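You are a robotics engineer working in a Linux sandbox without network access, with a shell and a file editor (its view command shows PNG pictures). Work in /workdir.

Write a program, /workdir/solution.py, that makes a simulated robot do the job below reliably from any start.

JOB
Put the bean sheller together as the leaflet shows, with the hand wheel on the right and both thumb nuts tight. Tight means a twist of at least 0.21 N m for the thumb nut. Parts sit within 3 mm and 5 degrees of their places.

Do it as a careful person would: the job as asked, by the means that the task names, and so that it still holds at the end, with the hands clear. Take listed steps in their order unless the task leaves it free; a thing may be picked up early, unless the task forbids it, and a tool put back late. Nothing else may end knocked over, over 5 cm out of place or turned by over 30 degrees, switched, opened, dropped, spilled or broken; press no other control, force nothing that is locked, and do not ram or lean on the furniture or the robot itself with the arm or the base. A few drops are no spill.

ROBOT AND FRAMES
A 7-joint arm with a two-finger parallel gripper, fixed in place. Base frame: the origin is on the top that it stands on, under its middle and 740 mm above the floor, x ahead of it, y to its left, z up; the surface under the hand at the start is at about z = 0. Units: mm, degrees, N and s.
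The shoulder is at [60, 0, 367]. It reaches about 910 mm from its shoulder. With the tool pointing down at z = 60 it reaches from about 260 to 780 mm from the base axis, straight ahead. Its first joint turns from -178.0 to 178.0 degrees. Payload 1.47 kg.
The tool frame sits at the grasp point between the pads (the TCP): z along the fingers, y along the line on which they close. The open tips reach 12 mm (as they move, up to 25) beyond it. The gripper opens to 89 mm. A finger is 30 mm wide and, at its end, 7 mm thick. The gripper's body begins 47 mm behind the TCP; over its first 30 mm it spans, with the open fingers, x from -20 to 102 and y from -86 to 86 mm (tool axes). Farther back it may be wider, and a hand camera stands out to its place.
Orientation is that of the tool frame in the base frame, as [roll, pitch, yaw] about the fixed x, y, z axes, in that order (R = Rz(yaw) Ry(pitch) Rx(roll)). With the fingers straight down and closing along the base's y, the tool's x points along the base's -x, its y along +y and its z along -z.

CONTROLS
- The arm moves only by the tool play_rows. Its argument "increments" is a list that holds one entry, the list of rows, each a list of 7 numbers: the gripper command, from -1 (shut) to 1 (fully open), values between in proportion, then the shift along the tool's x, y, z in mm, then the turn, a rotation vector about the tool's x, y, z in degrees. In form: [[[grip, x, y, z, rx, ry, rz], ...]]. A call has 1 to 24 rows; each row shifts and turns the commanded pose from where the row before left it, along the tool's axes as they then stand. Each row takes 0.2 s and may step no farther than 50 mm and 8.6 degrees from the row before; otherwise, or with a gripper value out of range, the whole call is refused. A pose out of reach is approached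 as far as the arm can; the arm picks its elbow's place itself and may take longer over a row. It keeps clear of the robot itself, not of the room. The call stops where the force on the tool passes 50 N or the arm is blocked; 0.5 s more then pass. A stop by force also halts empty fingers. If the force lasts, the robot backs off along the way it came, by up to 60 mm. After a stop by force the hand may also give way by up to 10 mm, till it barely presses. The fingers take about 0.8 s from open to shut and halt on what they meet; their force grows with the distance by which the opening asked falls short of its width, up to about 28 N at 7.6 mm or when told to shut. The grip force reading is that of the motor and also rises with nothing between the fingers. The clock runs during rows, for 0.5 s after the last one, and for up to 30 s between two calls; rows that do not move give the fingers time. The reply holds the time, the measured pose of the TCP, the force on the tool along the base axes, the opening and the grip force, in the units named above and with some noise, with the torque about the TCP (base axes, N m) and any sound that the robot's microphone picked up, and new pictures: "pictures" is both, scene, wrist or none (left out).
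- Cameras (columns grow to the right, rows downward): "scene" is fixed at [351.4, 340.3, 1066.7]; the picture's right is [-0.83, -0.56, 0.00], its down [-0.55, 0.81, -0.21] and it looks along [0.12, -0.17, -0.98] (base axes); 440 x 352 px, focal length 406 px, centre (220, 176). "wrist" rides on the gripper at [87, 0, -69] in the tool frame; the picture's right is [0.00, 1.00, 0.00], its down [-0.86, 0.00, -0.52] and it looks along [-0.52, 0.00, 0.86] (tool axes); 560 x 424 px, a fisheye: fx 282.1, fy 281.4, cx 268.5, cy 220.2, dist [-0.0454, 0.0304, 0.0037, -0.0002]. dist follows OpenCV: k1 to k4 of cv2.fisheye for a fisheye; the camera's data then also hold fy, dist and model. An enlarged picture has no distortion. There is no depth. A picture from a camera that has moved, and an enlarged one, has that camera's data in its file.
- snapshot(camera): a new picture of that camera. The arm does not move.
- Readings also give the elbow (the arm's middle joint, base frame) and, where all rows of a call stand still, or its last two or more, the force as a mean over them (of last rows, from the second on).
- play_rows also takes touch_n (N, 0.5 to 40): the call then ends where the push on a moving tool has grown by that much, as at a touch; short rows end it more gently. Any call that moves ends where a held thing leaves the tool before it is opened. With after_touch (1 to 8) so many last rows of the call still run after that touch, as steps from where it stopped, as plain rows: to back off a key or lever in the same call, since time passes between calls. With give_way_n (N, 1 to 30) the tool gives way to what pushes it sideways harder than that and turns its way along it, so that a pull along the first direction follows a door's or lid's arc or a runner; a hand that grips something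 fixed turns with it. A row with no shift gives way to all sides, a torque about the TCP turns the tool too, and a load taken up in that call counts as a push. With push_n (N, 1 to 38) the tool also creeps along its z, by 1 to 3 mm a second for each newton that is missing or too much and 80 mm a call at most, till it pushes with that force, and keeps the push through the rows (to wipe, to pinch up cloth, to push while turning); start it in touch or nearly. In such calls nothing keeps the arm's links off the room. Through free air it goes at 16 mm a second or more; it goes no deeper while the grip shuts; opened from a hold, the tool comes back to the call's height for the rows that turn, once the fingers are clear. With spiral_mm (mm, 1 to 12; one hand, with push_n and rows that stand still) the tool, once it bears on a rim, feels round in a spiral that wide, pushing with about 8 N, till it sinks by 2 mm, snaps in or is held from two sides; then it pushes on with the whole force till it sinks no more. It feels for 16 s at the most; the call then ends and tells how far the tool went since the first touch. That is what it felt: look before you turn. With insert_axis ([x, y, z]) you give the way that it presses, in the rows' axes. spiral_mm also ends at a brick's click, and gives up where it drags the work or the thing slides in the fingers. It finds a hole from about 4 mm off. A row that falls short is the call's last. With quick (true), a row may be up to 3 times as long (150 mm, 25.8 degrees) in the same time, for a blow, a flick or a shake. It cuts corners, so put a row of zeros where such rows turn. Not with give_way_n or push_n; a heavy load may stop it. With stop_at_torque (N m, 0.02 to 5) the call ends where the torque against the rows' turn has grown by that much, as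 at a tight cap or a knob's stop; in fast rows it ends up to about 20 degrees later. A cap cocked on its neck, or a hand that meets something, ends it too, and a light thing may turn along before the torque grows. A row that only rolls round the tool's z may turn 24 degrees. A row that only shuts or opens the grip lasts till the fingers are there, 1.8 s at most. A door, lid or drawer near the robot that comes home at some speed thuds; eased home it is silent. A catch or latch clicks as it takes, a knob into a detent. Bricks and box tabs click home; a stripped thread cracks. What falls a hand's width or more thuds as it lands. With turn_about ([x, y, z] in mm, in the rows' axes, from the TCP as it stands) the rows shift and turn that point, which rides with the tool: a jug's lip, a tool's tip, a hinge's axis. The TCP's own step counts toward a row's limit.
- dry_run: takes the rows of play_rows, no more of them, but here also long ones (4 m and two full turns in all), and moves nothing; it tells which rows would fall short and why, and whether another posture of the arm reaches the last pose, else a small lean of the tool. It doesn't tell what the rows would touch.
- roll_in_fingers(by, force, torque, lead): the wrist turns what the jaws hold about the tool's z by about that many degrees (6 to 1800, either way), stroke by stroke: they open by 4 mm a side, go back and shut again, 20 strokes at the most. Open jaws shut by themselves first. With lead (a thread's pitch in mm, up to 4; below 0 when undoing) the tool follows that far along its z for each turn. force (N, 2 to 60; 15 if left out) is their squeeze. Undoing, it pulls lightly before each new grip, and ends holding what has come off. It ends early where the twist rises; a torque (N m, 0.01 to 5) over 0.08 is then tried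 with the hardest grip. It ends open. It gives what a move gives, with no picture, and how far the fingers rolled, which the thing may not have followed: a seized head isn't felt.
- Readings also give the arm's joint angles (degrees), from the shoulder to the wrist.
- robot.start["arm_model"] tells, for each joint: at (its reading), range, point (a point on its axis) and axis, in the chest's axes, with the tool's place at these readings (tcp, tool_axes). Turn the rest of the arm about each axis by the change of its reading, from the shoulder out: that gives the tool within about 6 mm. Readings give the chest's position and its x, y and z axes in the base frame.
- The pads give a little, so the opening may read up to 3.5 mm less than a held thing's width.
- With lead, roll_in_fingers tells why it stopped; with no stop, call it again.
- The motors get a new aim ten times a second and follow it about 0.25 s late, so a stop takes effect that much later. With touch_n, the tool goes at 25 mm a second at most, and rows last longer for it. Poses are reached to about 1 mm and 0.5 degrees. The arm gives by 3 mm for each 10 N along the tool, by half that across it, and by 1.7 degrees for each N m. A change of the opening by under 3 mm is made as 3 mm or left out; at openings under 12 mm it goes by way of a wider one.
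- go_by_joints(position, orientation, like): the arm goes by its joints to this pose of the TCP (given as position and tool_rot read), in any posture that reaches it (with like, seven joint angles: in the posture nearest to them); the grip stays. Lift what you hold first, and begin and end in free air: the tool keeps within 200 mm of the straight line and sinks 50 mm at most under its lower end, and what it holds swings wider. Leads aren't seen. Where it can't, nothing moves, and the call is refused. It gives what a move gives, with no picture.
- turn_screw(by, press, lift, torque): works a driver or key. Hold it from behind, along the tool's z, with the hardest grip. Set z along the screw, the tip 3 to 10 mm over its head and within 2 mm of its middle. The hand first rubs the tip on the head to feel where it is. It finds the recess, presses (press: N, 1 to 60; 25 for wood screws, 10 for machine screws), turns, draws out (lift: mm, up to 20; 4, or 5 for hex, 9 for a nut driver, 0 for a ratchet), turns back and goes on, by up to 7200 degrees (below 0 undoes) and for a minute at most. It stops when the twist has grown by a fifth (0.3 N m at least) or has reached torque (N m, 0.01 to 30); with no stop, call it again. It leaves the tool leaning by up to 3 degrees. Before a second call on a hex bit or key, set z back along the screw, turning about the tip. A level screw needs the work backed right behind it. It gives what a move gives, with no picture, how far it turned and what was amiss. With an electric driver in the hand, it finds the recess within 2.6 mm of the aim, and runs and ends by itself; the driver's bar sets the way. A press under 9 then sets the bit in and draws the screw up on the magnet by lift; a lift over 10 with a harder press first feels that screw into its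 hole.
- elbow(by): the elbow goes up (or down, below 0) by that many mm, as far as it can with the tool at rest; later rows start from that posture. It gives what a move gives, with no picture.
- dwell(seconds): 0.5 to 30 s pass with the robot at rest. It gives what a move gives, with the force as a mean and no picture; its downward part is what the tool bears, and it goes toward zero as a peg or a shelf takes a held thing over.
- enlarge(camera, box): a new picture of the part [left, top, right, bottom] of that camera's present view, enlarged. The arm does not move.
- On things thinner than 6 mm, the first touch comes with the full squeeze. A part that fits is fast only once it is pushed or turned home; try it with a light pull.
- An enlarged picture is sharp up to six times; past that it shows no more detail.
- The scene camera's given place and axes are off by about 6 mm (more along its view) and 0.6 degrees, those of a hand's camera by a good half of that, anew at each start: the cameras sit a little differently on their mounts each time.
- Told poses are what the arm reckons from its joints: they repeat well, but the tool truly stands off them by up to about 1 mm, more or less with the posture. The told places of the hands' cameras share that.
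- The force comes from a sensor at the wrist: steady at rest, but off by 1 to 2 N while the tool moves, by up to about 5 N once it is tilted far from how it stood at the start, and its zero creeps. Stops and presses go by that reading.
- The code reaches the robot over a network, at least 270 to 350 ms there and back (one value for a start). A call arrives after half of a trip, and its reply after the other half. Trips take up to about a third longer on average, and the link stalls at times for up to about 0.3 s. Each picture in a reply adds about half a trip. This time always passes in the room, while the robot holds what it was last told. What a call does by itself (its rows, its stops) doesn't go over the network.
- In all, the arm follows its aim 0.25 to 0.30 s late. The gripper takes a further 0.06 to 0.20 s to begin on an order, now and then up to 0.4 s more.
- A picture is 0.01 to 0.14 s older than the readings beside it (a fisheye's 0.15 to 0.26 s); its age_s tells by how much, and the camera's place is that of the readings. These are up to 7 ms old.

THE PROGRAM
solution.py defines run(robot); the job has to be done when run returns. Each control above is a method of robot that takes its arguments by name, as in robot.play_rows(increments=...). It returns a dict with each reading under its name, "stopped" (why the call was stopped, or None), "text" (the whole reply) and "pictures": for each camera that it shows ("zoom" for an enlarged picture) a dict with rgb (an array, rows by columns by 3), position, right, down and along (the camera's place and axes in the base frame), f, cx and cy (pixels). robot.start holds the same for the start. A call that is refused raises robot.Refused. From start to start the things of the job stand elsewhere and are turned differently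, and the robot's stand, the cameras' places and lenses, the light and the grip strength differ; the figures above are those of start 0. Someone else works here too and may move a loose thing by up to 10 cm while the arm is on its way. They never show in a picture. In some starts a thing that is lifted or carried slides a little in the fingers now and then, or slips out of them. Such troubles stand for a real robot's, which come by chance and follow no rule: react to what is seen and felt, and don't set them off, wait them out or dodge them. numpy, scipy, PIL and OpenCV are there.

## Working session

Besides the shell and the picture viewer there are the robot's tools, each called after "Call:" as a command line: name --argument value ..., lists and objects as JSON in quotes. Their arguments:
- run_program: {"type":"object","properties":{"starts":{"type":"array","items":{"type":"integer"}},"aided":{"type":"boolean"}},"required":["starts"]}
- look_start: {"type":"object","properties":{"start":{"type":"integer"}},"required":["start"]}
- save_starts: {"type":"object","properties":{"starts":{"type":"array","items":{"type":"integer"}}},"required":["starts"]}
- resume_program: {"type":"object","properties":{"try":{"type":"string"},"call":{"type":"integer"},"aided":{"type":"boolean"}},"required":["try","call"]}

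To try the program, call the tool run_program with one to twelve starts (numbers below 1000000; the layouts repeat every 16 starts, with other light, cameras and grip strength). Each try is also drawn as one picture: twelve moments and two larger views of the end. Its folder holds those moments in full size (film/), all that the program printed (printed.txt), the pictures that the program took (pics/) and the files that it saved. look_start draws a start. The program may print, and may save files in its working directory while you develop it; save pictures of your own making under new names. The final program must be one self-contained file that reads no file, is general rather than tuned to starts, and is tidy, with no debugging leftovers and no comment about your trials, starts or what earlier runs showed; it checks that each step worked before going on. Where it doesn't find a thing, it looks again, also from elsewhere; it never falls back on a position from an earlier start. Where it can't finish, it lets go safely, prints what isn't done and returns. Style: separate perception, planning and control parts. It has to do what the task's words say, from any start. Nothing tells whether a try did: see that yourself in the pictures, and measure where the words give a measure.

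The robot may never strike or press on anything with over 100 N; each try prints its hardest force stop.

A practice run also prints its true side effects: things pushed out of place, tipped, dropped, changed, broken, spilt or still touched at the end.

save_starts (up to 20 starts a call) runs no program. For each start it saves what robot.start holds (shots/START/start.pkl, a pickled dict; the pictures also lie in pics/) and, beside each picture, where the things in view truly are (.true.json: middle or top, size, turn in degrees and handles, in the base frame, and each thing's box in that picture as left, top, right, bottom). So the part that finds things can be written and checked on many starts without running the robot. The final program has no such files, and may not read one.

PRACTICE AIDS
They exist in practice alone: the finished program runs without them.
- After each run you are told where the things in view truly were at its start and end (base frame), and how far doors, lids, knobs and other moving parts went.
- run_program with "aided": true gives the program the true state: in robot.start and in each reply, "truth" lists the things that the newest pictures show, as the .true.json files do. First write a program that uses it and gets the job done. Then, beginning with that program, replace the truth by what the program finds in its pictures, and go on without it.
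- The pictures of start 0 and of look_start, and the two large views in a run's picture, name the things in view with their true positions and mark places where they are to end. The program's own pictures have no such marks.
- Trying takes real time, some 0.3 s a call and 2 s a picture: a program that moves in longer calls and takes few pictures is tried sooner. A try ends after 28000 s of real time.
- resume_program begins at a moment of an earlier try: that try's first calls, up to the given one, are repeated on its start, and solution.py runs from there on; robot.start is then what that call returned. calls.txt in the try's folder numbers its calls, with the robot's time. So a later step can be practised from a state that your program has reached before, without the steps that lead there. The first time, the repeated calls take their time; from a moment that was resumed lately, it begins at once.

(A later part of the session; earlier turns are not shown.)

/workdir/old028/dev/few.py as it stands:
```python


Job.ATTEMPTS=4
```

```bash
cd /workdir && cat src/15_parts.py; cat dev/tap.py dev/few.py
```

```text
# --------------------------------------------------------------------------
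# The parts: how they lie, how they can be held and where they belong
# --------------------------------------------------------------------------

@dataclass(eq=False)
class Grip:
    """The tool's pose in a part's frame. Only a grip that `fits` serves to build the part in."""
    tool: np.ndarray
    width: float
    cost: float
    fits: bool

    @property
    def opening(self):
        """The least opening at which the fingers are clear of the part."""
        return self.width + 7


def grips_about(centre, closing, width, depths, leans=(-60, -45, -30, -20, -10, 0, 10, 20, 30, 45, 60), cost=0.0):
    """Grips that close along one axis, from above or leaning, with the tips this far past the centre."""
    down = unit(closing * closing[2] - Z) if abs(closing[2]) < 0.99 else X
    upright = pose(rotation=np.array([np.cross(closing, down), closing, down]).T)
    return [Grip(pose(centre) @ upright @ turn(Y, lean) @ turn(Z, flip) @ shift(z=depth - tip_reach(width)),
                 width, cost + 0.6 * rank, True)
            for rank, depth in enumerate(depths) for lean in leans for flip in (0, 180)]


def grips_round(centre, closing, width, depths=(4, 0, -4)):
    """Grips from all round one axis, also with a corner of the pads, to pick a fallen part up."""
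    return [Grip(grip.tool @ shift(aside), width, grip.cost + 1.5 + abs(aside) / 9, False)
            for grip in grips_about(centre, closing, width, depths, np.arange(-180, 180, 7.5))
            for aside in (0, -6, 6, -11, 11)]


def attitudes(pitches, spin=0):
    """Rotations that sample how a part may lean, if it looks alike again after `spin` degrees about its z."""
    return [turn(Y, pitch) @ turn(Z, yaw) for pitch in pitches
            for yaw in np.linspace(0, spin, max(int(spin / 22 * np.sin(np.radians(pitch))), 1), endpoint=False)]


@dataclass(eq=False)
class Kind:
    """A sort of thing. It is `alike` under some rotations, may have any of the `tumbled` attitudes after
    a fall, and stays put on the table in the `resting` ones, of which the first is the upright one."""
    name: str
    shape: Shape
    colour: str
    grips: list = field(default_factory=list)
    alike: list = field(default_factory=lambda: [np.eye(4)])
    tumbled: list = field(default_factory=list)
    resting: list = field(default_factory=lambda: [np.eye(4)])
    cradled: list = field(default_factory=list)

    def angle_apart(self, one, other):
        """The least turn, in degrees, between two poses of the part."""
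        trace = max(np.sum(one[:3, :3] * (other @ same)[:3, :3]) for same in self.alike)
        return np.degrees(np.arccos(np.clip((trace - 1) / 2, -1, 1)))

    def turned(self, place, axis, degrees):
        """A pose turned about an axis of the base through the part's middle."""
        middle = carry(place, self.shape.middle)
        return pose(middle) @ turn(axis, degrees) @ pose(-middle) @ place

    def lying(self, attitude):
        """The pose on the table, with its middle over the origin, for a rotation of the shape."""
        middle = carry(attitude, self.shape.middle)
        return shift(-middle[0], -middle[1], -self.shape.lowest(attitude)) @ attitude

    def settled(self, place, degrees, gap):
        """The pose of rest on the table that is within so many degrees and mm of a pose; else that pose itself."""
        ups = [place[:3, :3] @ (attitude @ same)[2, :3] for attitude in self.resting for same in self.alike]
        up = max(ups, key=lambda up: up[2])
        level = self.turned(place, unit(np.cross(up, Z)), angle_between(up, Z))
        near = angle_between(up, Z) < degrees and self.shape.lowest(level) < gap
        return shift(z=-self.shape.lowest(level)) @ level if near else place


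def roller_kind(name, colour, wheel):
    grips = []
    for roll in (0, -20, 20, -40, 40):
        closing = turn(X, roll)[:3, 1]
        for x in (18, 0, -18):
            grips += grips_about((x, 0, 0), closing, 27.1, (7, 2), cost=abs(x - 18 * wheel) / 12)
        for x in (-38, 38):
            grips += [replace(grip, fits=False) for grip in grips_about((x, 0, 0), closing, 27.1, (7, 2), cost=5)]
    ends = (0,) if wheel else (0, 180)
    alike = [turn(X, roll) @ turn(Z, end) for end in ends for roll in (0, -20, 20, -40, 40)]
    return Kind(name, roller_shape(colour, wheel), colour, grips, alike, attitudes(range(-90, 91, 15)),
                [turn(Y, -8.4 * wheel)], [shift(z=36)])


def nut_grips():
    """Only a grip along its axis fits, since the wrist has to turn it."""
    grips = []
    for closing in (turn(Z, yaw)[:3, 0] for yaw in range(0, 180, 30)):
        grips += grips_about((0, 0, 12), closing, 27.9, (5, -1), (0,)) + grips_round((0, 0, 12), closing, 27.9, (5, 2, 0))
    return grips


END_FOR_END = [np.eye(4), turn(Z, 180)]
ALL_PITCHES = np.arange(0, 181, 22.5)
FRAME = Kind("frame", frame_shape(), "green")
REST = Kind("roller rest", rest_shape(), "brown", alike=END_FOR_END)
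LEAFLET = Kind("leaflet", leaflet_shape(), "white")
BEARING = Kind("bearing", bearing_shape(), "brass",
               grips_about((0, 0, 20), X, 19.1, (4, 0)) + grips_round((0, 0, 15), X, 19.1)
               + grips_round((0, 0, 19), Y, 34.2) + grips_round((0, 0, 14), Z, 28),
               END_FOR_END, attitudes(ALL_PITCHES, 180), [np.eye(4), turn(X, 68), turn(Y, 90), turn(X, 180)])
DRIVE_ROLLER = roller_kind("drive roller", "black", wheel=True)
PRESSURE_ROLLER = roller_kind("pressure roller", "cream", wheel=False)
CHUTE = Kind("chute", chute_shape(), "grey",
             grips_about((0, 0, 66), X, 60.2, (7,)) + grips_round((0, 0, 64), X, 60.2, (7, 0))
             + grips_round((0, 0, 36), X, 39.4, (4,)) + grips_round((0, 0, 36), Y, 12.2, (4,))
             + grips_round((0, 0, 7), X, 56, (4,)) + grips_round((0, 0, 66), Y, 44.2, (0, -15)),
             END_FOR_END, attitudes(ALL_PITCHES, 180), [np.eye(4), turn(X, 79.3), turn(Y, 87.9), turn(X, 180)])
GUARD = Kind("guard", guard_shape(), "green",
             grips_about((0, -2.5, 27), Y, 13.9, (9, 3, -1))
             + grips_about((0, -2.5, 27), X, 55.8, (9, 3, -1), cost=0.5)
             + [grip for x in (-48, 0, 48) for grip in grips_round((x, 0, 10), Y, 55, (4,))],
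             tumbled=attitudes(ALL_PITCHES, 360))
NUT = Kind("thumb nut", nut_shape(), "black", nut_grips(), [turn(Z, yaw) for yaw in range(0, 360, 30)],
           attitudes(range(0, 181, 15)), [np.eye(4), turn(X, 90), turn(X, 180)])


@dataclass(eq=False)
class Seat:
    """Where a part belongs in the frame, and heights over that: where it starts to enter, under which it
    has surely entered, and to which the hand must be able to bring it, leaning no more than `steepest`.
    The seat counts as filled if a picture bears out the share `shown` of the part's edges."""
    name: str
    kind: Kind
    place: np.ndarray
    entry: float
    entered: float = 4.5
    release: float = 0.0
    steepest: float = 50.0
    shown: float = 0.45


def bearing_seats(name, floor):
    entry = POST_TOP - floor
    return [Seat(f"{side} {name} bearing", BEARING, shift(x, SLOT_Y, floor), entry,
                 entered=entry - 7, release=entry - 19, steepest=25.0, shown=0.6)
            for side, x in (("left", -POST_X), ("right", POST_X))]


def roller_seat(kind, floor):
    return Seat(kind.name, kind, shift(0, SLOT_Y, floor + SHAFT_HEIGHT), 22.5)


UPPER_FLOOR = SLOT_FLOOR + BEARING_HEIGHT
SEATS = [*bearing_seats("lower", SLOT_FLOOR), roller_seat(DRIVE_ROLLER, SLOT_FLOOR),
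         *bearing_seats("upper", UPPER_FLOOR), roller_seat(PRESSURE_ROLLER, UPPER_FLOOR),
         Seat("chute", CHUTE, shift(0, SOCKET_Y, SOCKET_FLOOR), 13.0),
         Seat("guard", GUARD, shift(0, STUD_Y - GUARD_HOLE_Y, POST_TOP), STUD_TOP - POST_TOP),
         *[Seat(f"{side} thumb nut", NUT, shift(x, STUD_Y, NUT_FLOOR), STUD_TOP - NUT_FLOOR, 9.0)
           for side, x in (("left", -POST_X), ("right", POST_X))]]


@dataclass(eq=False)
class Thing:
    kind: Kind
    place: np.ndarray

    @property
    def middle(self):
        return carry(self.place, self.kind.shape.middle)

    @property
    def body(self):
        return self.kind.shape, self.place


@dataclass
class Load:
    """A part in the fingers, with its pose in the tool's frame."""
    kind: Kind
    place: np.ndarray
    grip: Grip


@dataclass
class World:
    """What is known: loose things, built-in parts, other clutter, the table, the walls and what the hand holds."""
    things: list = field(default_factory=list)
    built: dict = field(default_factory=dict)
    clutter: list = field(default_factory=list)
    table_edges: list = field(default_factory=list)
    walls: list = field(default_factory=list)
    load: Load = None

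    def of_kind(self, kind):
        return [thing for thing in self.things if thing.kind is kind]

    @property
    def frame(self):
        return self.of_kind(FRAME)[0]

    def riders(self, frame, without=None):
        """Shapes and poses of the built-in parts, for a pose of the frame."""
        return [(seat.kind.shape, frame @ place) for seat, place in self.built.items() if seat is not without]

    def built_bodies(self, without=None):
        return self.riders(self.frame.place, without) if self.built else []

    def lacking(self, kind):
        """How many things of a kind are still to be found."""
        wanted = sum(seat.kind is kind and seat not in self.built for seat in SEATS) if kind.grips else 1
        return wanted - len(self.of_kind(kind)) - bool(self.load and self.load.kind is kind)

    def bodies(self, without=None):
        """Shapes and poses of all things and built-in parts, but for one thing or the part in one seat."""
        return [thing.body for thing in self.things if thing is not without] + self.built_bodies(without)


import pickle,traceback,time
np.set_printoptions(suppress=True,precision=2,linewidth=190)
KN={'sheller frame':FRAME,'roller bearing':BEARING,'drive roller':DRIVE_ROLLER,'pressure roller':PRESSURE_ROLLER,'feed chute':CHUTE,'finger guard':GUARD,'thumb nut':NUT,'sheller leaflet':LEAFLET,'roller rest':REST}
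def PT(t,z=0): return shift(t['centre'][0],t['centre'][1],z)@turn(Z,t['yaw'])
import resource
LOG=open('log.txt','w');CALLS=open('calls.pkl','wb');TAP=None
def log(*a): print(f'#{TAP.n} p{TAP.pics-1}',*a,file=LOG,flush=True)
def six(a,b,axes=np.eye(3),pivot=None):
    d=offset_between(a,b,a[:3,3] if pivot is None else pivot);return np.r_[d[:3]@axes,np.degrees(d[3:]@axes)].round(1)
class Tap:
    def __init__(s,r): s.r=r;s.start=r.start;s.Refused=r.Refused;s.n=0;s.pics=0;pickle.dump(('start',{},r.start,''),CALLS);s.last=r.start;s.truth=None;s.tag='';s.known={}
    def __getattr__(s,name):
        def f(**k):
            try: r=getattr(s.r,name)(**k)
            except s.r.Refused as e: pickle.dump((name,k,None,s.tag),CALLS);log('   REFUSED',name,str(e)[:200]);raise
            s.n+=1;pickle.dump((name,k,r,s.tag),CALLS);CALLS.flush()
            if name=='go_by_joints':
                d=np.abs(np.array(r['joint angles'])-k['like']).max();m=np.linalg.norm(np.array(r['position'])-k['position']);dt=r['clock']-s.last['clock']
                if d>8 or m>2.5 or 'refus' in r['text']: log('   SWING',np.round(s.last['joint angles']),np.round(k['like']),np.round(r['joint angles']),round(m,1),round(dt,1))
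            if 'position' in r: s.last=r
            l=s.last
            if r.get('pictures'):
                s.truth=r.get('truth')
                for t in s.truth or []:
                    if t['name'] in KN: s.known[(t['name'],tuple(np.round(np.array(t['centre'])/3)))]=t
            s.pics+=len(r.get('pictures',{}))
            if r.get('stopped') and 'as much as was asked' not in r['stopped'] and 'amount asked' not in r['stopped']: log('   STOP',name,r['stopped'][:110],r.get('force'),r.get('position'),r.get('grip_width'))
            for key in r:
                if 'sound' in key or 'heard' in key or 'micro' in key:
                    if r[key]: log('   SOUND',r[key])
            return r
        return f
def watch(cls,name,after=None,before=None):
    inner=getattr(cls,name)
    def f(s,*a,**k):
        old,TAP.tag=TAP.tag,name;b=before(s,*a) if before else None
        try: r=inner(s,*a,**k)
        except Trouble as e: log(' TROUBLE in',name,e);raise
        except Exception: log(' EXCEPTION in',name,traceback.format_exc()[-700:]);raise
        finally: TAP.tag=old
        if after and ((out:=after(s,r,b,*a)) or name!='put_down'): log(' ',name,*out)
        return r
    setattr(cls,name,f)
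LAST=[]
_refine=refine
def refine(*a,**k):
    f=_refine(*a,**k);LAST.append(round(f.support,2));return f
def sup():
    r=list(LAST);LAST.clear();return r if len(r)<4 else max(r)
watch(Scout,'measure',lambda s,r,b,th:(th.kind.name,six(b,th.place,b[:3,:3]),sup()),lambda s,th:(LAST.clear(),th.place)[1])
watch(Scout,'measure_load',lambda s,r,b:(six(b,s.world.load.place),sup()),lambda s:(LAST.clear(),s.world.load.place)[1])
watch(Scout,'align',lambda s,r,b:(six(b[0],s.world.load.place),six(b[1],s.world.frame.place,b[1][:3,:3]),sup()),lambda s:(LAST.clear(),s.world.load.place,s.world.frame.place)[1:])
watch(Scout,'inspect',lambda s,r,b,seat,pl:(six(s.world.frame.place@pl,r.place,s.world.frame.place[:3,:3]),round(r.support,2),[(t['centre'][2],t['tilt']) for t in TAP.truth or [] if KN.get(t['name']) is seat.kind and np.linalg.norm(t['centre']-carry(s.world.frame.place@seat.place,seat.kind.shape.middle))<20]),lambda *a:LAST.clear())
watch(Scout,'calibrate',lambda s,r,b:(six(np.eye(4),s.arm.camera.mount),))
watch(Job,'fill',None,lambda s,seat,*_:log('SEAT',seat.name,TAP.last['clock']))
watch(Job,'pick',lambda s,r,b,th,ld,st:(th.middle.round(),'lean',round(angle_between(th.place[:3,2],Z)),'tilt',round(tilt(st.tool)),'cost',round(st.cost,1),'spare',round(st.spare),'w',ld.grip.width,s.arm.opening,st.joints.round()))
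watch(Job,'lower',lambda s,r,b,seat,T:(r,six(T,s.arm.tool,s.world.frame.place[:3,:3]),s.arm.push[:3].round(),s.arm.joints.round()))
watch(Job,'put_down',lambda s,r,b:(s.world.things[-1].middle.round(),'lean',round(angle_between(s.world.things[-1].place[:3,2],Z)),'tilt',round(tilt(s.arm.tool))) if b else (),lambda s:s.world.load)
watch(Job,'press_home',lambda *a:())
watch(Job,'draw_up',lambda s,r,b,sw:(round(r,2),sw))
watch(Job,'tighten',lambda s,*a:())
watch(Arm,'sink_to',lambda s,r,b,T,p,play:(((carry(s.tool,p)-carry(T,p))@turn(Z,heading(T[:3,1]))[:3,:3]).round(1),TAP.n-b),lambda *a:TAP.n)
def thing_of(t):
    k=KN[t['name']];c=t['centre']
    if k is DRIVE_ROLLER: T=PT(t,36)@shift(-8) if c[2]>33 else PT(t)@k.lying(k.resting[0])
    elif k is PRESSURE_ROLLER: T=PT(t,c[2])
    else: T=PT(t,t['foot_top_z'][0])
    return Thing(k,T)
def err(th):
    c=[t for t in TAP.known.values() if KN[t['name']] is th.kind]
    if not c: return f'{th.middle.round()} z-axis {th.place[2,2]:.1f}'
    t=min(c,key=lambda t:np.linalg.norm(th.middle[:2]-t['centre'][:2]));o=thing_of(t);per={NUT:1,FRAME:360,GUARD:360,DRIVE_ROLLER:360,LEAFLET:360}.get(th.kind,180)
    d=np.r_[th.middle-o.middle,(heading(th.place[:3,0])-t['yaw']+per/2)%per-per/2,angle_between(th.place[:3,2],o.place[:3,2])]
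    return ' '.join(f'{x:.0f}' for x in d)+(f' TILT {t}' if t['tilt']>12 else '')+(' BAD' if np.abs(d).max()>4.5 and th.kind is not LEAFLET else '')
AG=[]
_agreement=agreement
def agreement(*a):
    r=_agreement(*a);AG.append(r);return r
def best_after(s,r,b,kind,fits,views,labels,least):
    good=[f for f in fits if f.support>least]
    rows=sorted(((f.support+c+d,f.support,c,d,angle_between(f.place[:3,2],Z)) for f,c,d in zip(good,AG[0::2],AG[1::2])),reverse=True)
    return kind.name,len(views),(carry(fits[0].place,kind.shape.middle).round() if fits else ''),' | '.join(' '.join(f'{x:.2f}' for x in row[1:4])+f' t{row[4]:.0f}' for row in rows[:3]),'->',(f't{angle_between(r.place[:3,2],Z):.0f} '+err(r)) if r else None
watch(Chart,'_best',best_after,lambda *a:(LAST.clear(),AG.clear()))
def survey_after(s,r,b,k):
    w=s.world;near=min([round(sh.distance(carry(t.place,t.kind.shape.skin)).min()) for sh,_ in w.clutter for t in w.things if t.kind is not LEAFLET] or [0])
    return TAP.last['clock'],'lacking',[k.name for k in s.KINDS if w.lacking(k)],'leaflets',[err(t) for t in w.of_kind(LEAFLET)],'frame',err(w.frame),'kept',sum(t in b for t in w.things),'clutter',len(w.clutter),near,'walls',[(round(heading(n)),round(o)) for n,o in w.walls]
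watch(Scout,'survey',survey_after,lambda s,*a:(TAP.known.clear(),list(s.world.things))[1])
watch(Scout,'look');watch(Scout,'find')
STEPS=[]
_lever=Arm.lever
def lever(s,p):
    r=_lever(s,p);STEPS.append((s.tool[2,3],s.push[:3].copy(),r));return r
Arm.lever=lever
def slide_after(s,r,b,seat,pl,aside):
    A=s.world.frame.place[:3,:3];T=b
    return r[0],'aside',round(aside,1),' '.join(f'{T[2,3]+seat.entry-z:.1f}:{f[2]:.0f}'+(f'/{l@A[:,0]:.0f}' if f[2]>14 else '') for z,f,l in STEPS if f[2]>5)
watch(Job,'slide_in',slide_after,lambda s,seat,pl,aside:(STEPS.clear(),s.seated_tool(pl))[1])
watch(Job,'bring');watch(Job,'take_stock')
watch(Arm,'push_down',lambda s,r,b,h,*_:(round(s.tool[2,3]-h,1),s.push[:3].round(),s.opening))
STATES=open('states.pkl','wb')
def snap(w,arm):
    return dict(things=[(t.kind.name,t.place.copy()) for t in w.things],built=[(SEATS.index(k),v.copy()) for k,v in w.built.items()],
      load=None if not w.load else (w.load.kind.name,w.load.place.copy(),w.load.kind.grips.index(w.load.grip)),mount=arm.camera.mount.copy(),tool=arm.tool.copy(),opening=arm.opening,joints=arm.joints.copy(),pics=TAP.pics,call=TAP.n,
      clutter=[(sh.low,sh.high) for sh,_ in w.clutter],edges=w.table_edges,walls=w.walls)
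def dump(cls,name):
    inner=getattr(cls,name)
    def f(s,*a,**k):
        b=snap(s.world,s.arm);r=None;sc=getattr(s,'scout',s)
        arg=((a[0].kind.name,a[0].place.copy()) if name=='measure' else (SEATS.index(a[0]),a[1]) if name=='inspect' else SEATS.index(a[0]) if name in('bring','survey') else None)
        try: r=inner(s,*a,**k);return r
        finally:
            pickle.dump((name,arg,b,snap(s.world,s.arm),r.place if name=='inspect' and r else sc.palette and sc.palette.table),STATES);STATES.flush()
    setattr(cls,name,f)
for n in ('measure','measure_load','align','inspect','survey'): dump(Scout,n)
dump(Job,'bring');dump(Job,'put_down')
_run=run
def run(robot):
    global TAP
    TAP=Tap(robot)
    try: _run(TAP)
    except Exception: log(traceback.format_exc()[-1500:]);print('crash')
    log('END',TAP.last['clock'],'cpu',round(time.process_time()),'MB',resource.getrusage(resource.RUSAGE_SELF).ru_maxrss//1024)


Job.ATTEMPTS=10
Job.SEARCHES=2
```

Call:
run_program --starts '[216,217,218,219,220,221]' --aided false

```text
start 216: the program ran to its end; ended at 1362 s after 887 calls; force stops 0; side effects: none; picture: runs/036_start216/film.png
truly, at the start (base frame, mm): sheller frame middle [286.0, 217.0, 63.0], turned -6.0 degrees; roller bearing middle [408.0, 576.0, 14.0], turned 69.0 degrees; roller bearing middle [303.0, 613.0, 14.0], turned -179.0 degrees; roller bearing middle [440.0, 259.0, 14.0], turned -116.0 degrees; roller bearing middle [238.0, 453.0, 14.0], turned 98.0 degrees; drive roller middle [190.0, -13.0, 22.0], turned 94.0 degrees; pressure roller middle [314.0, -46.0, 36.0], turned -93.0 degrees; feed chute middle [268.0, 373.0, 37.0], turned -129.0 degrees; finger guard middle [417.0, 484.0, 18.0], turned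 -151.0 degrees; thumb nut middle [343.0, 95.0, 9.0], turned -128.0 degrees; thumb nut middle [464.0, -57.0, 9.0], turned -95.0 degrees; sheller leaflet middle [576.0, 200.0, 133.0], turned -90.0 degrees; roller rest middle [278.0, -45.0, 20.0], turned -93.0 degrees
truly, at the end (base frame, mm): sheller frame middle [286.0, 217.0, 63.0], turned -6.0 degrees; roller bearing middle [227.0, 233.0, 58.0], turned 175.0 degrees; drive roller middle [295.0, 226.0, 63.0], turned -6.0 degrees; feed chute middle [283.0, 188.0, 51.0], turned 175.0 degrees; finger guard middle [287.0, 230.0, 119.0], turned -5.0 degrees; thumb nut middle [348.0, 241.0, 122.0], turned -177.0 degrees; thumb nut middle [229.0, 253.0, 122.0], turned 165.0 degrees; sheller leaflet middle [576.0, 200.0, 133.0], turned -90.0 degrees; roller rest middle [278.0, -45.0, 20.0], turned -93.0 degrees
right thumb nut: it is not in its place
The bean sheller is assembled and both thumb nuts are tight.

start 217: the program ran to its end; ended at 1427 s after 914 calls; force stops 1, the hardest at 72 N; side effects: none; picture: runs/036_start217/film.png
truly, at the start (base frame, mm): sheller frame middle [363.0, 138.0, 63.0], turned 171.0 degrees; roller bearing middle [508.0, -50.0, 14.0], turned 94.0 degrees; roller bearing middle [509.0, 25.0, 14.0], turned -134.0 degrees; roller bearing middle [581.0, 1.0, 14.0], turned 20.0 degrees; roller bearing middle [571.0, 118.0, 14.0], turned -168.0 degrees; drive roller middle [86.0, -246.0, 21.0], turned -144.0 degrees; pressure roller middle [211.0, -372.0, 36.0], turned -140.0 degrees; feed chute middle [480.0, 246.0, 37.0], turned 115.0 degrees; finger guard middle [674.0, 83.0, 18.0], turned 48.0 degrees; thumb nut middle [280.0, -237.0, 9.0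], turned -39.0 degrees; thumb nut middle [359.0, -207.0, 9.0], turned -8.0 degrees; sheller leaflet middle [513.0, -301.0, 133.0], turned -135.0 degrees
truly, at the end (base frame, mm): sheller frame middle [364.0, 138.0, 63.0], turned 171.0 degrees; roller bearing middle [303.0, 137.0, 58.0], turned -10.0 degrees; roller bearing middle [303.0, 137.0, 86.0], turned -9.0 degrees; drive roller middle [354.0, 129.0, 63.0], turned 171.0 degrees; feed chute middle [368.0, 168.0, 51.0], turned 171.0 degrees; finger guard middle [361.0, 126.0, 119.0], turned 171.0 degrees; thumb nut middle [418.0, 99.0, 122.0], turned -52.0 degrees; thumb nut middle [300.0, 118.0, 122.0], turned 80.0 degrees
left upper bearing: the fingers missed the bearing
right upper bearing: the bearing slipped out of the fingers
The bean sheller is assembled and both thumb nuts are tight.

start 218: the program ran to its end; ended at 1478 s after 945 calls; force stops 1, the hardest at 50 N; side effects: none; picture: runs/036_start218/film.png
truly, at the start (base frame, mm): sheller frame middle [396.0, 130.0, 63.0], turned 36.0 degrees; roller bearing middle [607.0, 164.0, 14.0], turned 172.0 degrees; roller bearing middle [596.0, 74.0, 14.0], turned 104.0 degrees; roller bearing middle [641.0, 236.0, 14.0], turned 147.0 degrees; roller bearing middle [689.0, 320.0, 14.0], turned 105.0 degrees; drive roller middle [251.0, -24.0, 36.0], turned -165.0 degrees; pressure roller middle [278.0, -92.0, 36.0], turned -165.0 degrees; feed chute middle [545.0, 218.0, 37.0], turned 35.0 degrees; finger guard middle [800.0, 311.0, 18.0], turned 27.0 degrees; thumb nut middle [435.0, -114.0, 9.0], turned -145.0 degrees; thumb nut middle [449.0, -294.0, 9.0], turned -15.0 degrees
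truly, at the end (base frame, mm): sheller frame middle [397.0, 130.0, 63.0], turned 36.0 degrees; roller bearing middle [342.0, 103.0, 86.0], turned 36.0 degrees; roller bearing middle [439.0, 174.0, 58.0], turned 37.0 degrees; roller bearing middle [439.0, 174.0, 86.0], turned 36.0 degrees; drive roller middle [396.0, 143.0, 63.0], turned 36.0 degrees; feed chute middle [414.0, 105.0, 51.0], turned 36.0 degrees; finger guard middle [389.0, 139.0, 119.0], turned 36.0 degrees; thumb nut middle [331.0, 119.0, 122.0], turned 68.0 degrees; thumb nut middle [428.0, 189.0, 122.0], turned -10.0 degrees; roller rest middle [268.0, -56.0, 20.0], turned -165.0 degrees; sheller leaflet middle [658.0, -77.0, 133.0], turned -135.0 degrees
left lower bearing: the bearing slipped out of the fingers
chute: the chute slipped out of the fingers
The bean sheller is assembled and both thumb nuts are tight.

start 219: the program ran to its end; ended at 1485 s after 966 calls; force stops 1, the hardest at 120 N; side effects: none; picture: runs/036_start219/film.png
truly, at the start (base frame, mm): sheller frame middle [316.0, -117.0, 63.0], turned -142.0 degrees; roller bearing middle [620.0, 33.0, 14.0], turned -177.0 degrees; roller bearing middle [246.0, -9.0, 14.0], turned 15.0 degrees; roller bearing middle [238.0, 127.0, 14.0], turned -165.0 degrees; roller bearing middle [518.0, -37.0, 14.0], turned -159.0 degrees; drive roller middle [90.0, -204.0, 36.0], turned -124.0 degrees; pressure roller middle [154.0, -237.0, 36.0], turned -124.0 degrees; feed chute middle [474.0, 123.0, 37.0], turned 115.0 degrees; finger guard middle [698.0, 117.0, 18.0], turned -129.0 degrees; thumb nut middle [176.0, -360.0, 9.0], turned 177.0 degrees; thumb nut middle [135.0, -426.0, 9.0], turned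 -176.0 degrees
truly, at the end (base frame, mm): sheller frame middle [315.0, -117.0, 63.0], turned -142.0 degrees; roller bearing middle [274.0, -162.0, 86.0], turned 38.0 degrees; roller bearing middle [369.0, -88.0, 86.0], turned 38.0 degrees; drive roller middle [315.0, -131.0, 63.0], turned -142.0 degrees; pressure roller middle [322.0, -125.0, 91.0], turned -142.0 degrees; feed chute middle [297.0, -93.0, 51.0], turned 38.0 degrees; finger guard middle [323.0, -128.0, 119.0], turned -142.0 degrees; thumb nut middle [286.0, -177.0, 122.0], turned -27.0 degrees; thumb nut middle [381.0, -104.0, 122.0], turned 38.0 degrees; roller rest middle [124.0, -217.0, 20.0], turned -124.0 degrees; sheller leaflet middle [530.0, -292.0, 133.0], turned -135.0 degrees
right lower bearing: the fingers missed the bearing
left thumb nut: the thumb nut does not go in
The bean sheller is assembled and both thumb nuts are tight.

start 220: the program ran to its end; ended at 1297 s after 816 calls; force stops 1, the hardest at 68 N; side effects: none; picture: runs/036_start220/film.png
truly, at the start (base frame, mm): sheller frame middle [287.0, 116.0, 63.0], turned -102.0 degrees; roller bearing middle [173.0, 362.0, 14.0], turned -12.0 degrees; roller bearing middle [200.0, 449.0, 14.0], turned 9.0 degrees; roller bearing middle [425.0, 145.0, 14.0], turned -71.0 degrees; roller bearing middle [415.0, 65.0, 14.0], turned -150.0 degrees; drive roller middle [274.0, -101.0, 36.0], turned -99.0 degrees; pressure roller middle [347.0, -104.0, 36.0], turned -99.0 degrees; feed chute middle [256.0, 608.0, 37.0], turned 162.0 degrees; finger guard middle [290.0, 316.0, 18.0], turned -75.0 degrees; thumb nut middle [435.0, -30.0, 9.0], turned 56.0 degrees; thumb nut middle [561.0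, -110.0, 9.0], turned -62.0 degrees; roller rest middle [311.0, -99.0, 20.0], turned -99.0 degrees; sheller leaflet middle [583.0, 155.0, 133.0], turned -91.0 degrees; onion powder jar middle [374.0, -426.0, 41.0], turned -83.0 degrees; celery salt jar middle [294.0, -426.0, 41.0], turned -93.0 degrees
truly, at the end (base frame, mm): sheller frame middle [287.0, 117.0, 63.0], turned -102.0 degrees; roller bearing middle [284.0, 56.0, 86.0], turned 77.0 degrees; drive roller middle [295.0, 107.0, 63.0], turned -102.0 degrees; feed chute middle [258.0, 123.0, 51.0], turned -103.0 degrees; finger guard middle [299.0, 113.0, 119.0], turned -102.0 degrees; thumb nut middle [329.0, 169.0, 122.0], turned -6.0 degrees; thumb nut middle [303.0, 52.0, 122.0], turned 178.0 degrees; roller rest middle [311.0, -99.0, 20.0], turned -99.0 degrees; sheller leaflet middle [583.0, 155.0, 133.0], turned -91.0 degrees
guard: the fingers missed the guard
The bean sheller is assembled and both thumb nuts are tight.

start 221: the program ran to its end; ended at 1357 s after 859 calls; force stops 1, the hardest at 50 N; side effects: none; picture: runs/036_start221/film.png
truly, at the start (base frame, mm): sheller frame middle [271.0, 200.0, 63.0], turned -99.0 degrees; roller bearing middle [394.0, 140.0, 14.0], turned 54.0 degrees; roller bearing middle [307.0, 612.0, 14.0], turned 151.0 degrees; roller bearing middle [349.0, 466.0, 14.0], turned -72.0 degrees; roller bearing middle [432.0, 531.0, 14.0], turned -54.0 degrees; drive roller middle [198.0, -102.0, 36.0], turned -97.0 degrees; pressure roller middle [270.0, -103.0, 36.0], turned -97.0 degrees; feed chute middle [407.0, 397.0, 37.0], turned -62.0 degrees; finger guard middle [206.0, 473.0, 18.0], turned 59.0 degrees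; thumb nut middle [346.0, 49.0, 9.0], turned 27.0 degrees; thumb nut middle [402.0, -28.0, 9.0], turned 70.0 degrees; sheller leaflet middle [585.0, 166.0, 133.0], turned -91.0 degrees; roller rest middle [234.0, -99.0, 20.0], turned -97.0 degrees
truly, at the end (base frame, mm): sheller frame middle [271.0, 200.0, 63.0], turned -99.0 degrees; drive roller middle [280.0, 192.0, 63.0], turned -99.0 degrees; feed chute middle [242.0, 205.0, 51.0], turned -99.0 degrees; finger guard middle [283.0, 199.0, 119.0], turned -99.0 degrees; thumb nut middle [310.0, 255.0, 122.0], turned -26.0 degrees; thumb nut middle [290.0, 137.0, 122.0], turned 95.0 degrees; sheller leaflet middle [585.0, 166.0, 133.0], turned -91.0 degrees; roller rest middle [234.0, -99.0, 20.0], turned -97.0 degrees
right thumb nut: the fingers missed the thumb nut
The bean sheller is assembled and both thumb nuts are tight.
```

Call:
run_program --starts '[222,223,224,225,226,227]' --aided false

```text
start 222: the program ran to its end; ended at 1172 s after 757 calls; force stops 0; side effects: none; picture: runs/037_start222/film.png
truly, at the start (base frame, mm): sheller frame middle [322.0, 250.0, 63.0], turned -90.0 degrees; roller bearing middle [296.0, 404.0, 14.0], turned 49.0 degrees; roller bearing middle [437.0, 254.0, 14.0], turned 126.0 degrees; roller bearing middle [351.0, 115.0, 14.0], turned -163.0 degrees; roller bearing middle [208.0, 350.0, 14.0], turned -147.0 degrees; drive roller middle [320.0, -13.0, 36.0], turned -117.0 degrees; pressure roller middle [388.0, -38.0, 36.0], turned -117.0 degrees; feed chute middle [403.0, 409.0, 37.0], turned -7.0 degrees; finger guard middle [421.0, 654.0, 18.0], turned 70.0 degrees; thumb nut middle [443.0, 197.0, 9.0], turned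 114.0 degrees; thumb nut middle [428.0, 106.0, 9.0], turned 148.0 degrees; roller rest middle [355.0, -22.0, 20.0], turned -117.0 degrees; sheller leaflet middle [576.0, 250.0, 133.0], turned -90.0 degrees; onion powder jar middle [374.0, -326.0, 41.0], turned -83.0 degrees; celery salt jar middle [294.0, -326.0, 41.0], turned -93.0 degrees
truly, at the end (base frame, mm): sheller frame middle [322.0, 250.0, 63.0], turned -90.0 degrees; drive roller middle [332.0, 243.0, 63.0], turned -90.0 degrees; feed chute middle [291.0, 250.0, 51.0], turned -90.0 degrees; finger guard middle [335.0, 251.0, 119.0], turned -90.0 degrees; thumb nut middle [351.0, 190.0, 122.0], turned 93.0 degrees; thumb nut middle [351.0, 310.0, 122.0], turned 23.0 degrees; sheller leaflet middle [576.0, 250.0, 133.0], turned -90.0 degrees; roller rest middle [354.0, -21.0, 20.0], turned -116.0 degrees
The bean sheller is assembled and both thumb nuts are tight.

start 223: the program ran to its end; ended at 1166 s after 752 calls; force stops 0; side effects: none; picture: runs/037_start223/film.png
truly, at the start (base frame, mm): sheller frame middle [350.0, 175.0, 63.0], turned 99.0 degrees; roller bearing middle [380.0, 437.0, 14.0], turned 85.0 degrees; roller bearing middle [421.0, 370.0, 14.0], turned 26.0 degrees; roller bearing middle [346.0, 340.0, 14.0], turned -174.0 degrees; roller bearing middle [214.0, 292.0, 14.0], turned 7.0 degrees; drive roller middle [240.0, -85.0, 36.0], turned -74.0 degrees; pressure roller middle [307.0, -58.0, 36.0], turned -74.0 degrees; feed chute middle [242.0, 374.0, 37.0], turned -154.0 degrees; finger guard middle [494.0, 531.0, 18.0], turned -153.0 degrees; thumb nut middle [383.0, -49.0, 9.0], turned 175.0 degrees; thumb nut middle [464.0,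 -22.0, 9.0], turned -175.0 degrees; sheller leaflet middle [582.0, 227.0, 133.0], turned -90.0 degrees
truly, at the end (base frame, mm): sheller frame middle [350.0, 175.0, 63.0], turned 99.0 degrees; roller bearing middle [331.0, 232.0, 58.0], turned 100.0 degrees; roller bearing middle [331.0, 232.0, 86.0], turned 99.0 degrees; drive roller middle [339.0, 181.0, 63.0], turned 100.0 degrees; pressure roller middle [340.0, 174.0, 91.0], turned -81.0 degrees; feed chute middle [380.0, 179.0, 51.0], turned 99.0 degrees; finger guard middle [338.0, 173.0, 119.0], turned 100.0 degrees; thumb nut middle [331.0, 111.0, 122.0], turned 70.0 degrees; thumb nut middle [311.0, 229.0, 122.0], turned -162.0 degrees; sheller leaflet middle [582.0, 227.0, 133.0], turned -90.0 degrees; roller rest middle [272.0, -68.0, 20.0], turned -74.0 degrees
The bean sheller is assembled and both thumb nuts are tight.

start 224: the program ran to its end; ended at 1386 s after 859 calls; force stops 0; side effects: none; picture: runs/037_start224/film.png
truly, at the start (base frame, mm): sheller frame middle [533.0, 58.0, 63.0], turned -47.0 degrees; roller bearing middle [695.0, 324.0, 14.0], turned 43.0 degrees; roller bearing middle [589.0, 334.0, 14.0], turned -30.0 degrees; roller bearing middle [429.0, 160.0, 14.0], turned 96.0 degrees; roller bearing middle [665.0, 284.0, 14.0], turned 123.0 degrees; drive roller middle [317.0, -58.0, 36.0], turned -162.0 degrees; pressure roller middle [347.0, -124.0, 36.0], turned -162.0 degrees; feed chute middle [572.0, 457.0, 37.0], turned 125.0 degrees; finger guard middle [822.0, 234.0, 18.0], turned -138.0 degrees; thumb nut middle [524.0, -281.0, 9.0], turned -11.0 degrees; thumb nut middle [483.0, -226.0, 9.0], turned -27.0 degrees; sheller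 leaflet middle [703.0, -79.0, 133.0], turned -133.0 degrees; roller rest middle [335.0, -89.0, 20.0], turned -162.0 degrees; onion powder jar middle [175.0, -354.0, 41.0], turned -128.0 degrees
truly, at the end (base frame, mm): sheller frame middle [534.0, 58.0, 63.0], turned -47.0 degrees; roller bearing middle [500.0, 109.0, 86.0], turned -47.0 degrees; roller bearing middle [500.0, 109.0, 58.0], turned 133.0 degrees; drive roller middle [547.0, 59.0, 63.0], turned -47.0 degrees; feed chute middle [512.0, 38.0, 51.0], turned 133.0 degrees; finger guard middle [544.0, 66.0, 119.0], turned -47.0 degrees; thumb nut middle [596.0, 35.0, 122.0], turned 21.0 degrees; thumb nut middle [515.0, 122.0, 122.0], turned 25.0 degrees; sheller leaflet middle [703.0, -79.0, 133.0], turned -133.0 degrees; roller rest middle [335.0, -89.0, 20.0], turned -162.0 degrees
chute: the fingers missed the chute
The bean sheller is assembled and both thumb nuts are tight.

start 225: the program ran to its end; ended at 2101 s after 1200 calls; force stops 0; side effects: none; picture: runs/037_start225/film.png
truly, at the start (base frame, mm): sheller frame middle [316.0, 246.0, 63.0], turned -69.0 degrees; roller bearing middle [147.0, 248.0, 14.0], turned 61.0 degrees; roller bearing middle [328.0, 618.0, 14.0], turned -85.0 degrees; roller bearing middle [154.0, 94.0, 14.0], turned 48.0 degrees; roller bearing middle [192.0, 432.0, 14.0], turned -94.0 degrees; drive roller middle [266.0, -93.0, 36.0], turned -78.0 degrees; pressure roller middle [335.0, -70.0, 36.0], turned -78.0 degrees; feed chute middle [212.0, 584.0, 37.0], turned 102.0 degrees; finger guard middle [344.0, 484.0, 18.0], turned 31.0 degrees; thumb nut middle [323.0, 34.0, 9.0], turned -3.0 degrees; thumb nut middle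 [446.0, -121.0, 9.0], turned -17.0 degrees; sheller leaflet middle [526.0, 169.0, 133.0], turned -90.0 degrees; roller rest middle [299.0, -78.0, 20.0], turned -78.0 degrees
truly, at the end (base frame, mm): sheller frame middle [316.0, 247.0, 63.0], turned -69.0 degrees; roller bearing middle [304.0, 306.0, 86.0], turned -69.0 degrees; drive roller middle [329.0, 243.0, 63.0], turned -69.0 degrees; feed chute middle [288.0, 237.0, 51.0], turned 111.0 degrees; finger guard middle [329.0, 251.0, 119.0], turned -69.0 degrees; thumb nut middle [365.0, 201.0, 122.0], turned 172.0 degrees; thumb nut middle [322.0, 313.0, 122.0], turned 176.0 degrees; sheller leaflet middle [526.0, 169.0, 133.0], turned -90.0 degrees; roller rest middle [299.0, -78.0, 20.0], turned -78.0 degrees
right lower bearing: the bearing slipped out of the fingers
right lower bearing: the bearing slipped out of the fingers
left upper bearing: the fingers missed the bearing
right thumb nut: the thumb nut slipped out of the fingers
The bean sheller is assembled and both thumb nuts are tight.

start 226: the program ran to its end; ended at 1401 s after 886 calls; force stops 0; side effects: none; picture: runs/037_start226/film.png
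truly, at the start (base frame, mm): sheller frame middle [279.0, 112.0, 63.0], turned -100.0 degrees; roller bearing middle [408.0, 93.0, 14.0], turned -55.0 degrees; roller bearing middle [395.0, 438.0, 14.0], turned -95.0 degrees; roller bearing middle [204.0, 363.0, 14.0], turned -37.0 degrees; roller bearing middle [409.0, 32.0, 14.0], turned -173.0 degrees; drive roller middle [190.0, -127.0, 36.0], turned -77.0 degrees; pressure roller middle [258.0, -103.0, 36.0], turned -77.0 degrees; feed chute middle [355.0, 346.0, 37.0], turned 125.0 degrees; finger guard middle [86.0, 397.0, 18.0], turned -38.0 degrees; thumb nut middle [426.0, -45.0, 9.0], turned 127.0 degrees; thumb nut middle [437.0, -231.0, 9.0], turned 154.0 degrees; sheller leaflet middle [567.0, 133.0, 133.0], turned -90.0 degrees; roller rest middle [223.0, -111.0, 20.0], turned -77.0 degrees
truly, at the end (base frame, mm): sheller frame middle [279.0, 112.0, 63.0], turned -100.0 degrees; drive roller middle [288.0, 102.0, 63.0], turned -100.0 degrees; feed chute middle [250.0, 117.0, 51.0], turned 80.0 degrees; finger guard middle [291.0, 109.0, 119.0], turned -99.0 degrees; thumb nut middle [318.0, 166.0, 122.0], turned -68.0 degrees; thumb nut middle [298.0, 48.0, 122.0], turned 76.0 degrees; roller rest middle [223.0, -111.0, 20.0], turned -77.0 degrees; sheller leaflet middle [567.0, 133.0, 133.0], turned -90.0 degrees
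left thumb nut: the thumb nut slipped out of the fingers
The bean sheller is assembled and both thumb nuts are tight.

start 227: the program ran to its end; ended at 231 s after 149 calls; force stops 5, the hardest at 135 N; side effects: none; picture: runs/037_start227/film.png
truly, at the start (base frame, mm): sheller frame middle [289.0, -175.0, 63.0], turned -96.0 degrees; roller bearing middle [548.0, 128.0, 14.0], turned -4.0 degrees; roller bearing middle [401.0, 79.0, 14.0], turned -133.0 degrees; roller bearing middle [412.0, 235.0, 14.0], turned -138.0 degrees; roller bearing middle [424.0, 163.0, 14.0], turned -177.0 degrees; drive roller middle [183.0, -394.0, 36.0], turned -94.0 degrees; pressure roller middle [255.0, -391.0, 36.0], turned -94.0 degrees; feed chute middle [263.0, 148.0, 37.0], turned 51.0 degrees; finger guard middle [530.0, 258.0, 18.0], turned 53.0 degrees; thumb nut middle [413.0, -275.0, 9.0], turned -123.0 degrees; thumb nut middle [459.0, -442.0, 9.0], turned 2.0 degrees; roller rest middle [219.0, -389.0, 20.0], turned -94.0 degrees; sheller leaflet middle [576.0, -150.0, 133.0], turned -90.0 degrees; onion powder jar middle [374.0, -726.0, 41.0], turned -83.0 degrees; celery salt jar middle [294.0, -726.0, 41.0], turned -93.0 degrees
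truly, at the end (base frame, mm): sheller frame middle [289.0, -175.0, 63.0], turned -96.0 degrees; roller bearing middle [548.0, 128.0, 14.0], turned -4.0 degrees; roller bearing middle [401.0, 79.0, 14.0], turned -133.0 degrees; roller bearing middle [412.0, 235.0, 14.0], turned -138.0 degrees; roller bearing middle [424.0, 163.0, 14.0], turned -177.0 degrees; drive roller middle [183.0, -394.0, 36.0], turned -94.0 degrees; pressure roller middle [255.0, -391.0, 36.0], turned -94.0 degrees; feed chute middle [263.0, 148.0, 37.0], turned 51.0 degrees; finger guard middle [530.0, 258.0, 18.0], turned 53.0 degrees; thumb nut middle [413.0, -275.0, 9.0], turned -123.0 degrees; thumb nut middle [459.0, -442.0, 9.0], turned 2.0 degrees
left lower bearing: the arm did not get where it was sent
left lower bearing: the arm did not get where it was sent
left lower bearing: the arm did not get where it was sent
left lower bearing: the arm did not get where it was sent
left lower bearing: the arm did not get where it was sent
left lower bearing: the arm did not get where it was sent
left lower bearing: the arm did not get where it was sent
left lower bearing: the arm did not get where it was sent
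left lower bearing: the arm did not get where it was sent
left lower bearing: the arm did not get where it was sent
left lower bearing: the arm did not get where it was sent
left lower bearing: the arm did not get where it was sent
left lower bearing: the arm did not get where it was sent
left lower bearing: the arm did not get where it was sent
left lower bearing: the arm did not get where it was sent
left lower bearing: the arm did not get where it was sent
left lower bearing: the arm did not get where it was sent
left lower bearing: the arm did not get where it was sent
left lower bearing: the arm did not get where it was sent
left lower bearing: the arm did not get where it was sent
Not done: left lower bearing, right lower bearing, drive roller, left upper bearing, right upper bearing, pressure roller, chute, guard, left thumb nut, right thumb nut
```

```bash
cd /workdir && cp solution.py final_036.py && ls runs | tail -14
```

```text
035_start214
035_start215
036_start216
036_start217
036_start218
036_start219
036_start220
036_start221
037_start222
037_start223
037_start224
037_start225
037_start226
037_start227
```

```bash
cd /workdir && ls runs/037_start227 runs/037_start227/pics | head -60; head -c 6000 runs/037_start227/calls.txt
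```

```text
runs/037_start227:
calls.txt
film
film.png
pics
printed.txt
solution.py

runs/037_start227/pics:
000_scene.json
000_scene.png
000_wrist.json
000_wrist.png
006_wrist.json
006_wrist.png
010_wrist.json
010_wrist.png
014_wrist.json
014_wrist.png
019_wrist.json
019_wrist.png
023_wrist.json
023_wrist.png
026_wrist.json
026_wrist.png
030_wrist.json
030_wrist.png
034_wrist.json
034_wrist.png
037_wrist.json
037_wrist.png
041_wrist.json
041_wrist.png
045_wrist.json
045_wrist.png
067_wrist.json
067_wrist.png
071_wrist.json
071_wrist.png
075_wrist.json
075_wrist.png
106_wrist.json
106_wrist.png
110_wrist.json
110_wrist.png
114_wrist.json
114_wrist.png
130_wrist.json
130_wrist.png
134_wrist.json
134_wrist.png
138_wrist.json
138_wrist.png
154_wrist.json
154_wrist.png
157_wrist.json
157_wrist.png
161_wrist.json
161_wrist.png
1 1.0 s play_rows
2 2.7 s play_rows
3 8.6 s go_by_joints
4 9.9 s dwell
5 10.2 s snapshot
6 13.8 s go_by_joints
7 15.2 s dwell
8 15.5 s snapshot
9 19.1 s go_by_joints
10 20.5 s dwell
11 20.8 s snapshot
12 25.0 s go_by_joints
13 26.8 s go_by_joints
14 28.2 s dwell
15 28.6 s snapshot
16 31.1 s go_by_joints
17 32.5 s dwell
18 32.9 s snapshot
19 34.7 s go_by_joints
20 36.1 s dwell
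21 36.5 s snapshot
22 38.4 s go_by_joints
23 39.8 s dwell
24 40.2 s snapshot
25 42.8 s go_by_joints
26 44.1 s dwell
27 44.5 s snapshot
28 46.3 s go_by_joints
29 47.7 s dwell
30 48.0 s snapshot
31 50.6 s go_by_joints
32 52.0 s dwell
33 52.4 s snapshot
34 54.2 s go_by_joints
35 55.6 s dwell
36 56.0 s snapshot
37 57.5 s go_by_joints
38 58.9 s dwell
39 60.8 s play_rows
40 63.7 s go_by_joints
41 65.1 s dwell
42 66.2 s play_rows
43 67.6 s dwell
44 68.8 s go_by_joints
45 70.2 s dwell
46 71.4 s play_rows
47 72.8 s dwell
48 74.0 s go_by_joints
49 75.4 s dwell
50 76.5 s play_rows
51 77.9 s dwell
52 79.1 s go_by_joints
53 80.4 s dwell
54 80.8 s snapshot
55 84.5 s go_by_joints
56 85.8 s dwell
57 86.2 s snapshot
58 92.1 s go_by_joints
59 93.5 s dwell
60 93.9 s snapshot
61 97.1 s go_by_joints
62 98.5 s dwell
63 99.6 s play_rows
64 101.4 s go_by_joints
65 102.8 s dwell
66 103.9 s play_rows
67 105.3 s dwell
68 106.5 s go_by_joints
69 107.8 s dwell
70 109.0 s play_rows
71 110.3 s dwell
72 111.5 s go_by_joints
73 112.8 s dwell
74 114.0 s play_rows
75 115.3 s dwell
76 116.5 s go_by_joints
77 117.8 s dwell
78 119.0 s play_rows
79 120.4 s dwell
80 121.5 s go_by_joints
81 122.9 s dwell
82 124.1 s play_rows
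83 125.4 s dwell
84 126.6 s go_by_joints
85 127.9 s dwell
86 128.2 s snapshot
87 131.9 s go_by_joints
88 133.3 s dwell
89 133.7 s snapshot
90 139.8 s go_by_joints
91 141.2 s dwell
92 141.6 s snapshot
93 145.0 s go_by_joints
94 146.5 s dwell
95 147.6 s play_rows
96 149.2 s go_by_joints
97 150.5 s dwell
98 151.6 s play_rows
99 153.0 s dwell
100 154.2 s go_by_joints
101 155.6 s dwell
102 156.7 s play_rows
103 158.1 s dwell
104 159.2 s go_by_joints
105 160.6 s dwell
106 160.9 s snapshot
107 164.6 s go_by_joints
108 165.9 s dwell
109 166.3 s snapshot
110 172.3 s go_by_joints
111 173.7 s dwell
112 174.1 s snapshot
113 177.6 s go_by_joints
114 179.0 s dwell
115 180.1 s play_rows
116 181.6 s go_by_joints
117 183.0 s dwell
118 184.1 s play_rows
119 185.5 s dwell
120 186.7 s go_by_joints
121 188.0 s dwell
122 189.2 s play_rows
123 190.5 s dwell
124 191.7 s go_by_joints
125 193.1 s dwell
126 193.5 s snapshot
127 197.2 s go_by_joints
128 198.5 s dwell
129 198.9 s snapshot
130 204.9 s go_by_joints
131 206.2 s dwell
132 206.7 s snapshot
133 210.2 s go_by_joints
134 211.6 s dwell
135 212.7 s play_rows
136 214.0 s go_by_joints
137 215.4 s dwell
138 216.6 s play_rows
139 218.0 s dwell
140 219.1 s go_by_joints
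141 220.5 s dwell
142 221.6 s play_rows
143 222.9 s dwell
144 224.3 s go_by_joints
145 225.7 s dwell
146 226.8 s play_rows
147 228.1 s dwell
148 229.9 s play_rows
149 231.3 s dwell
```

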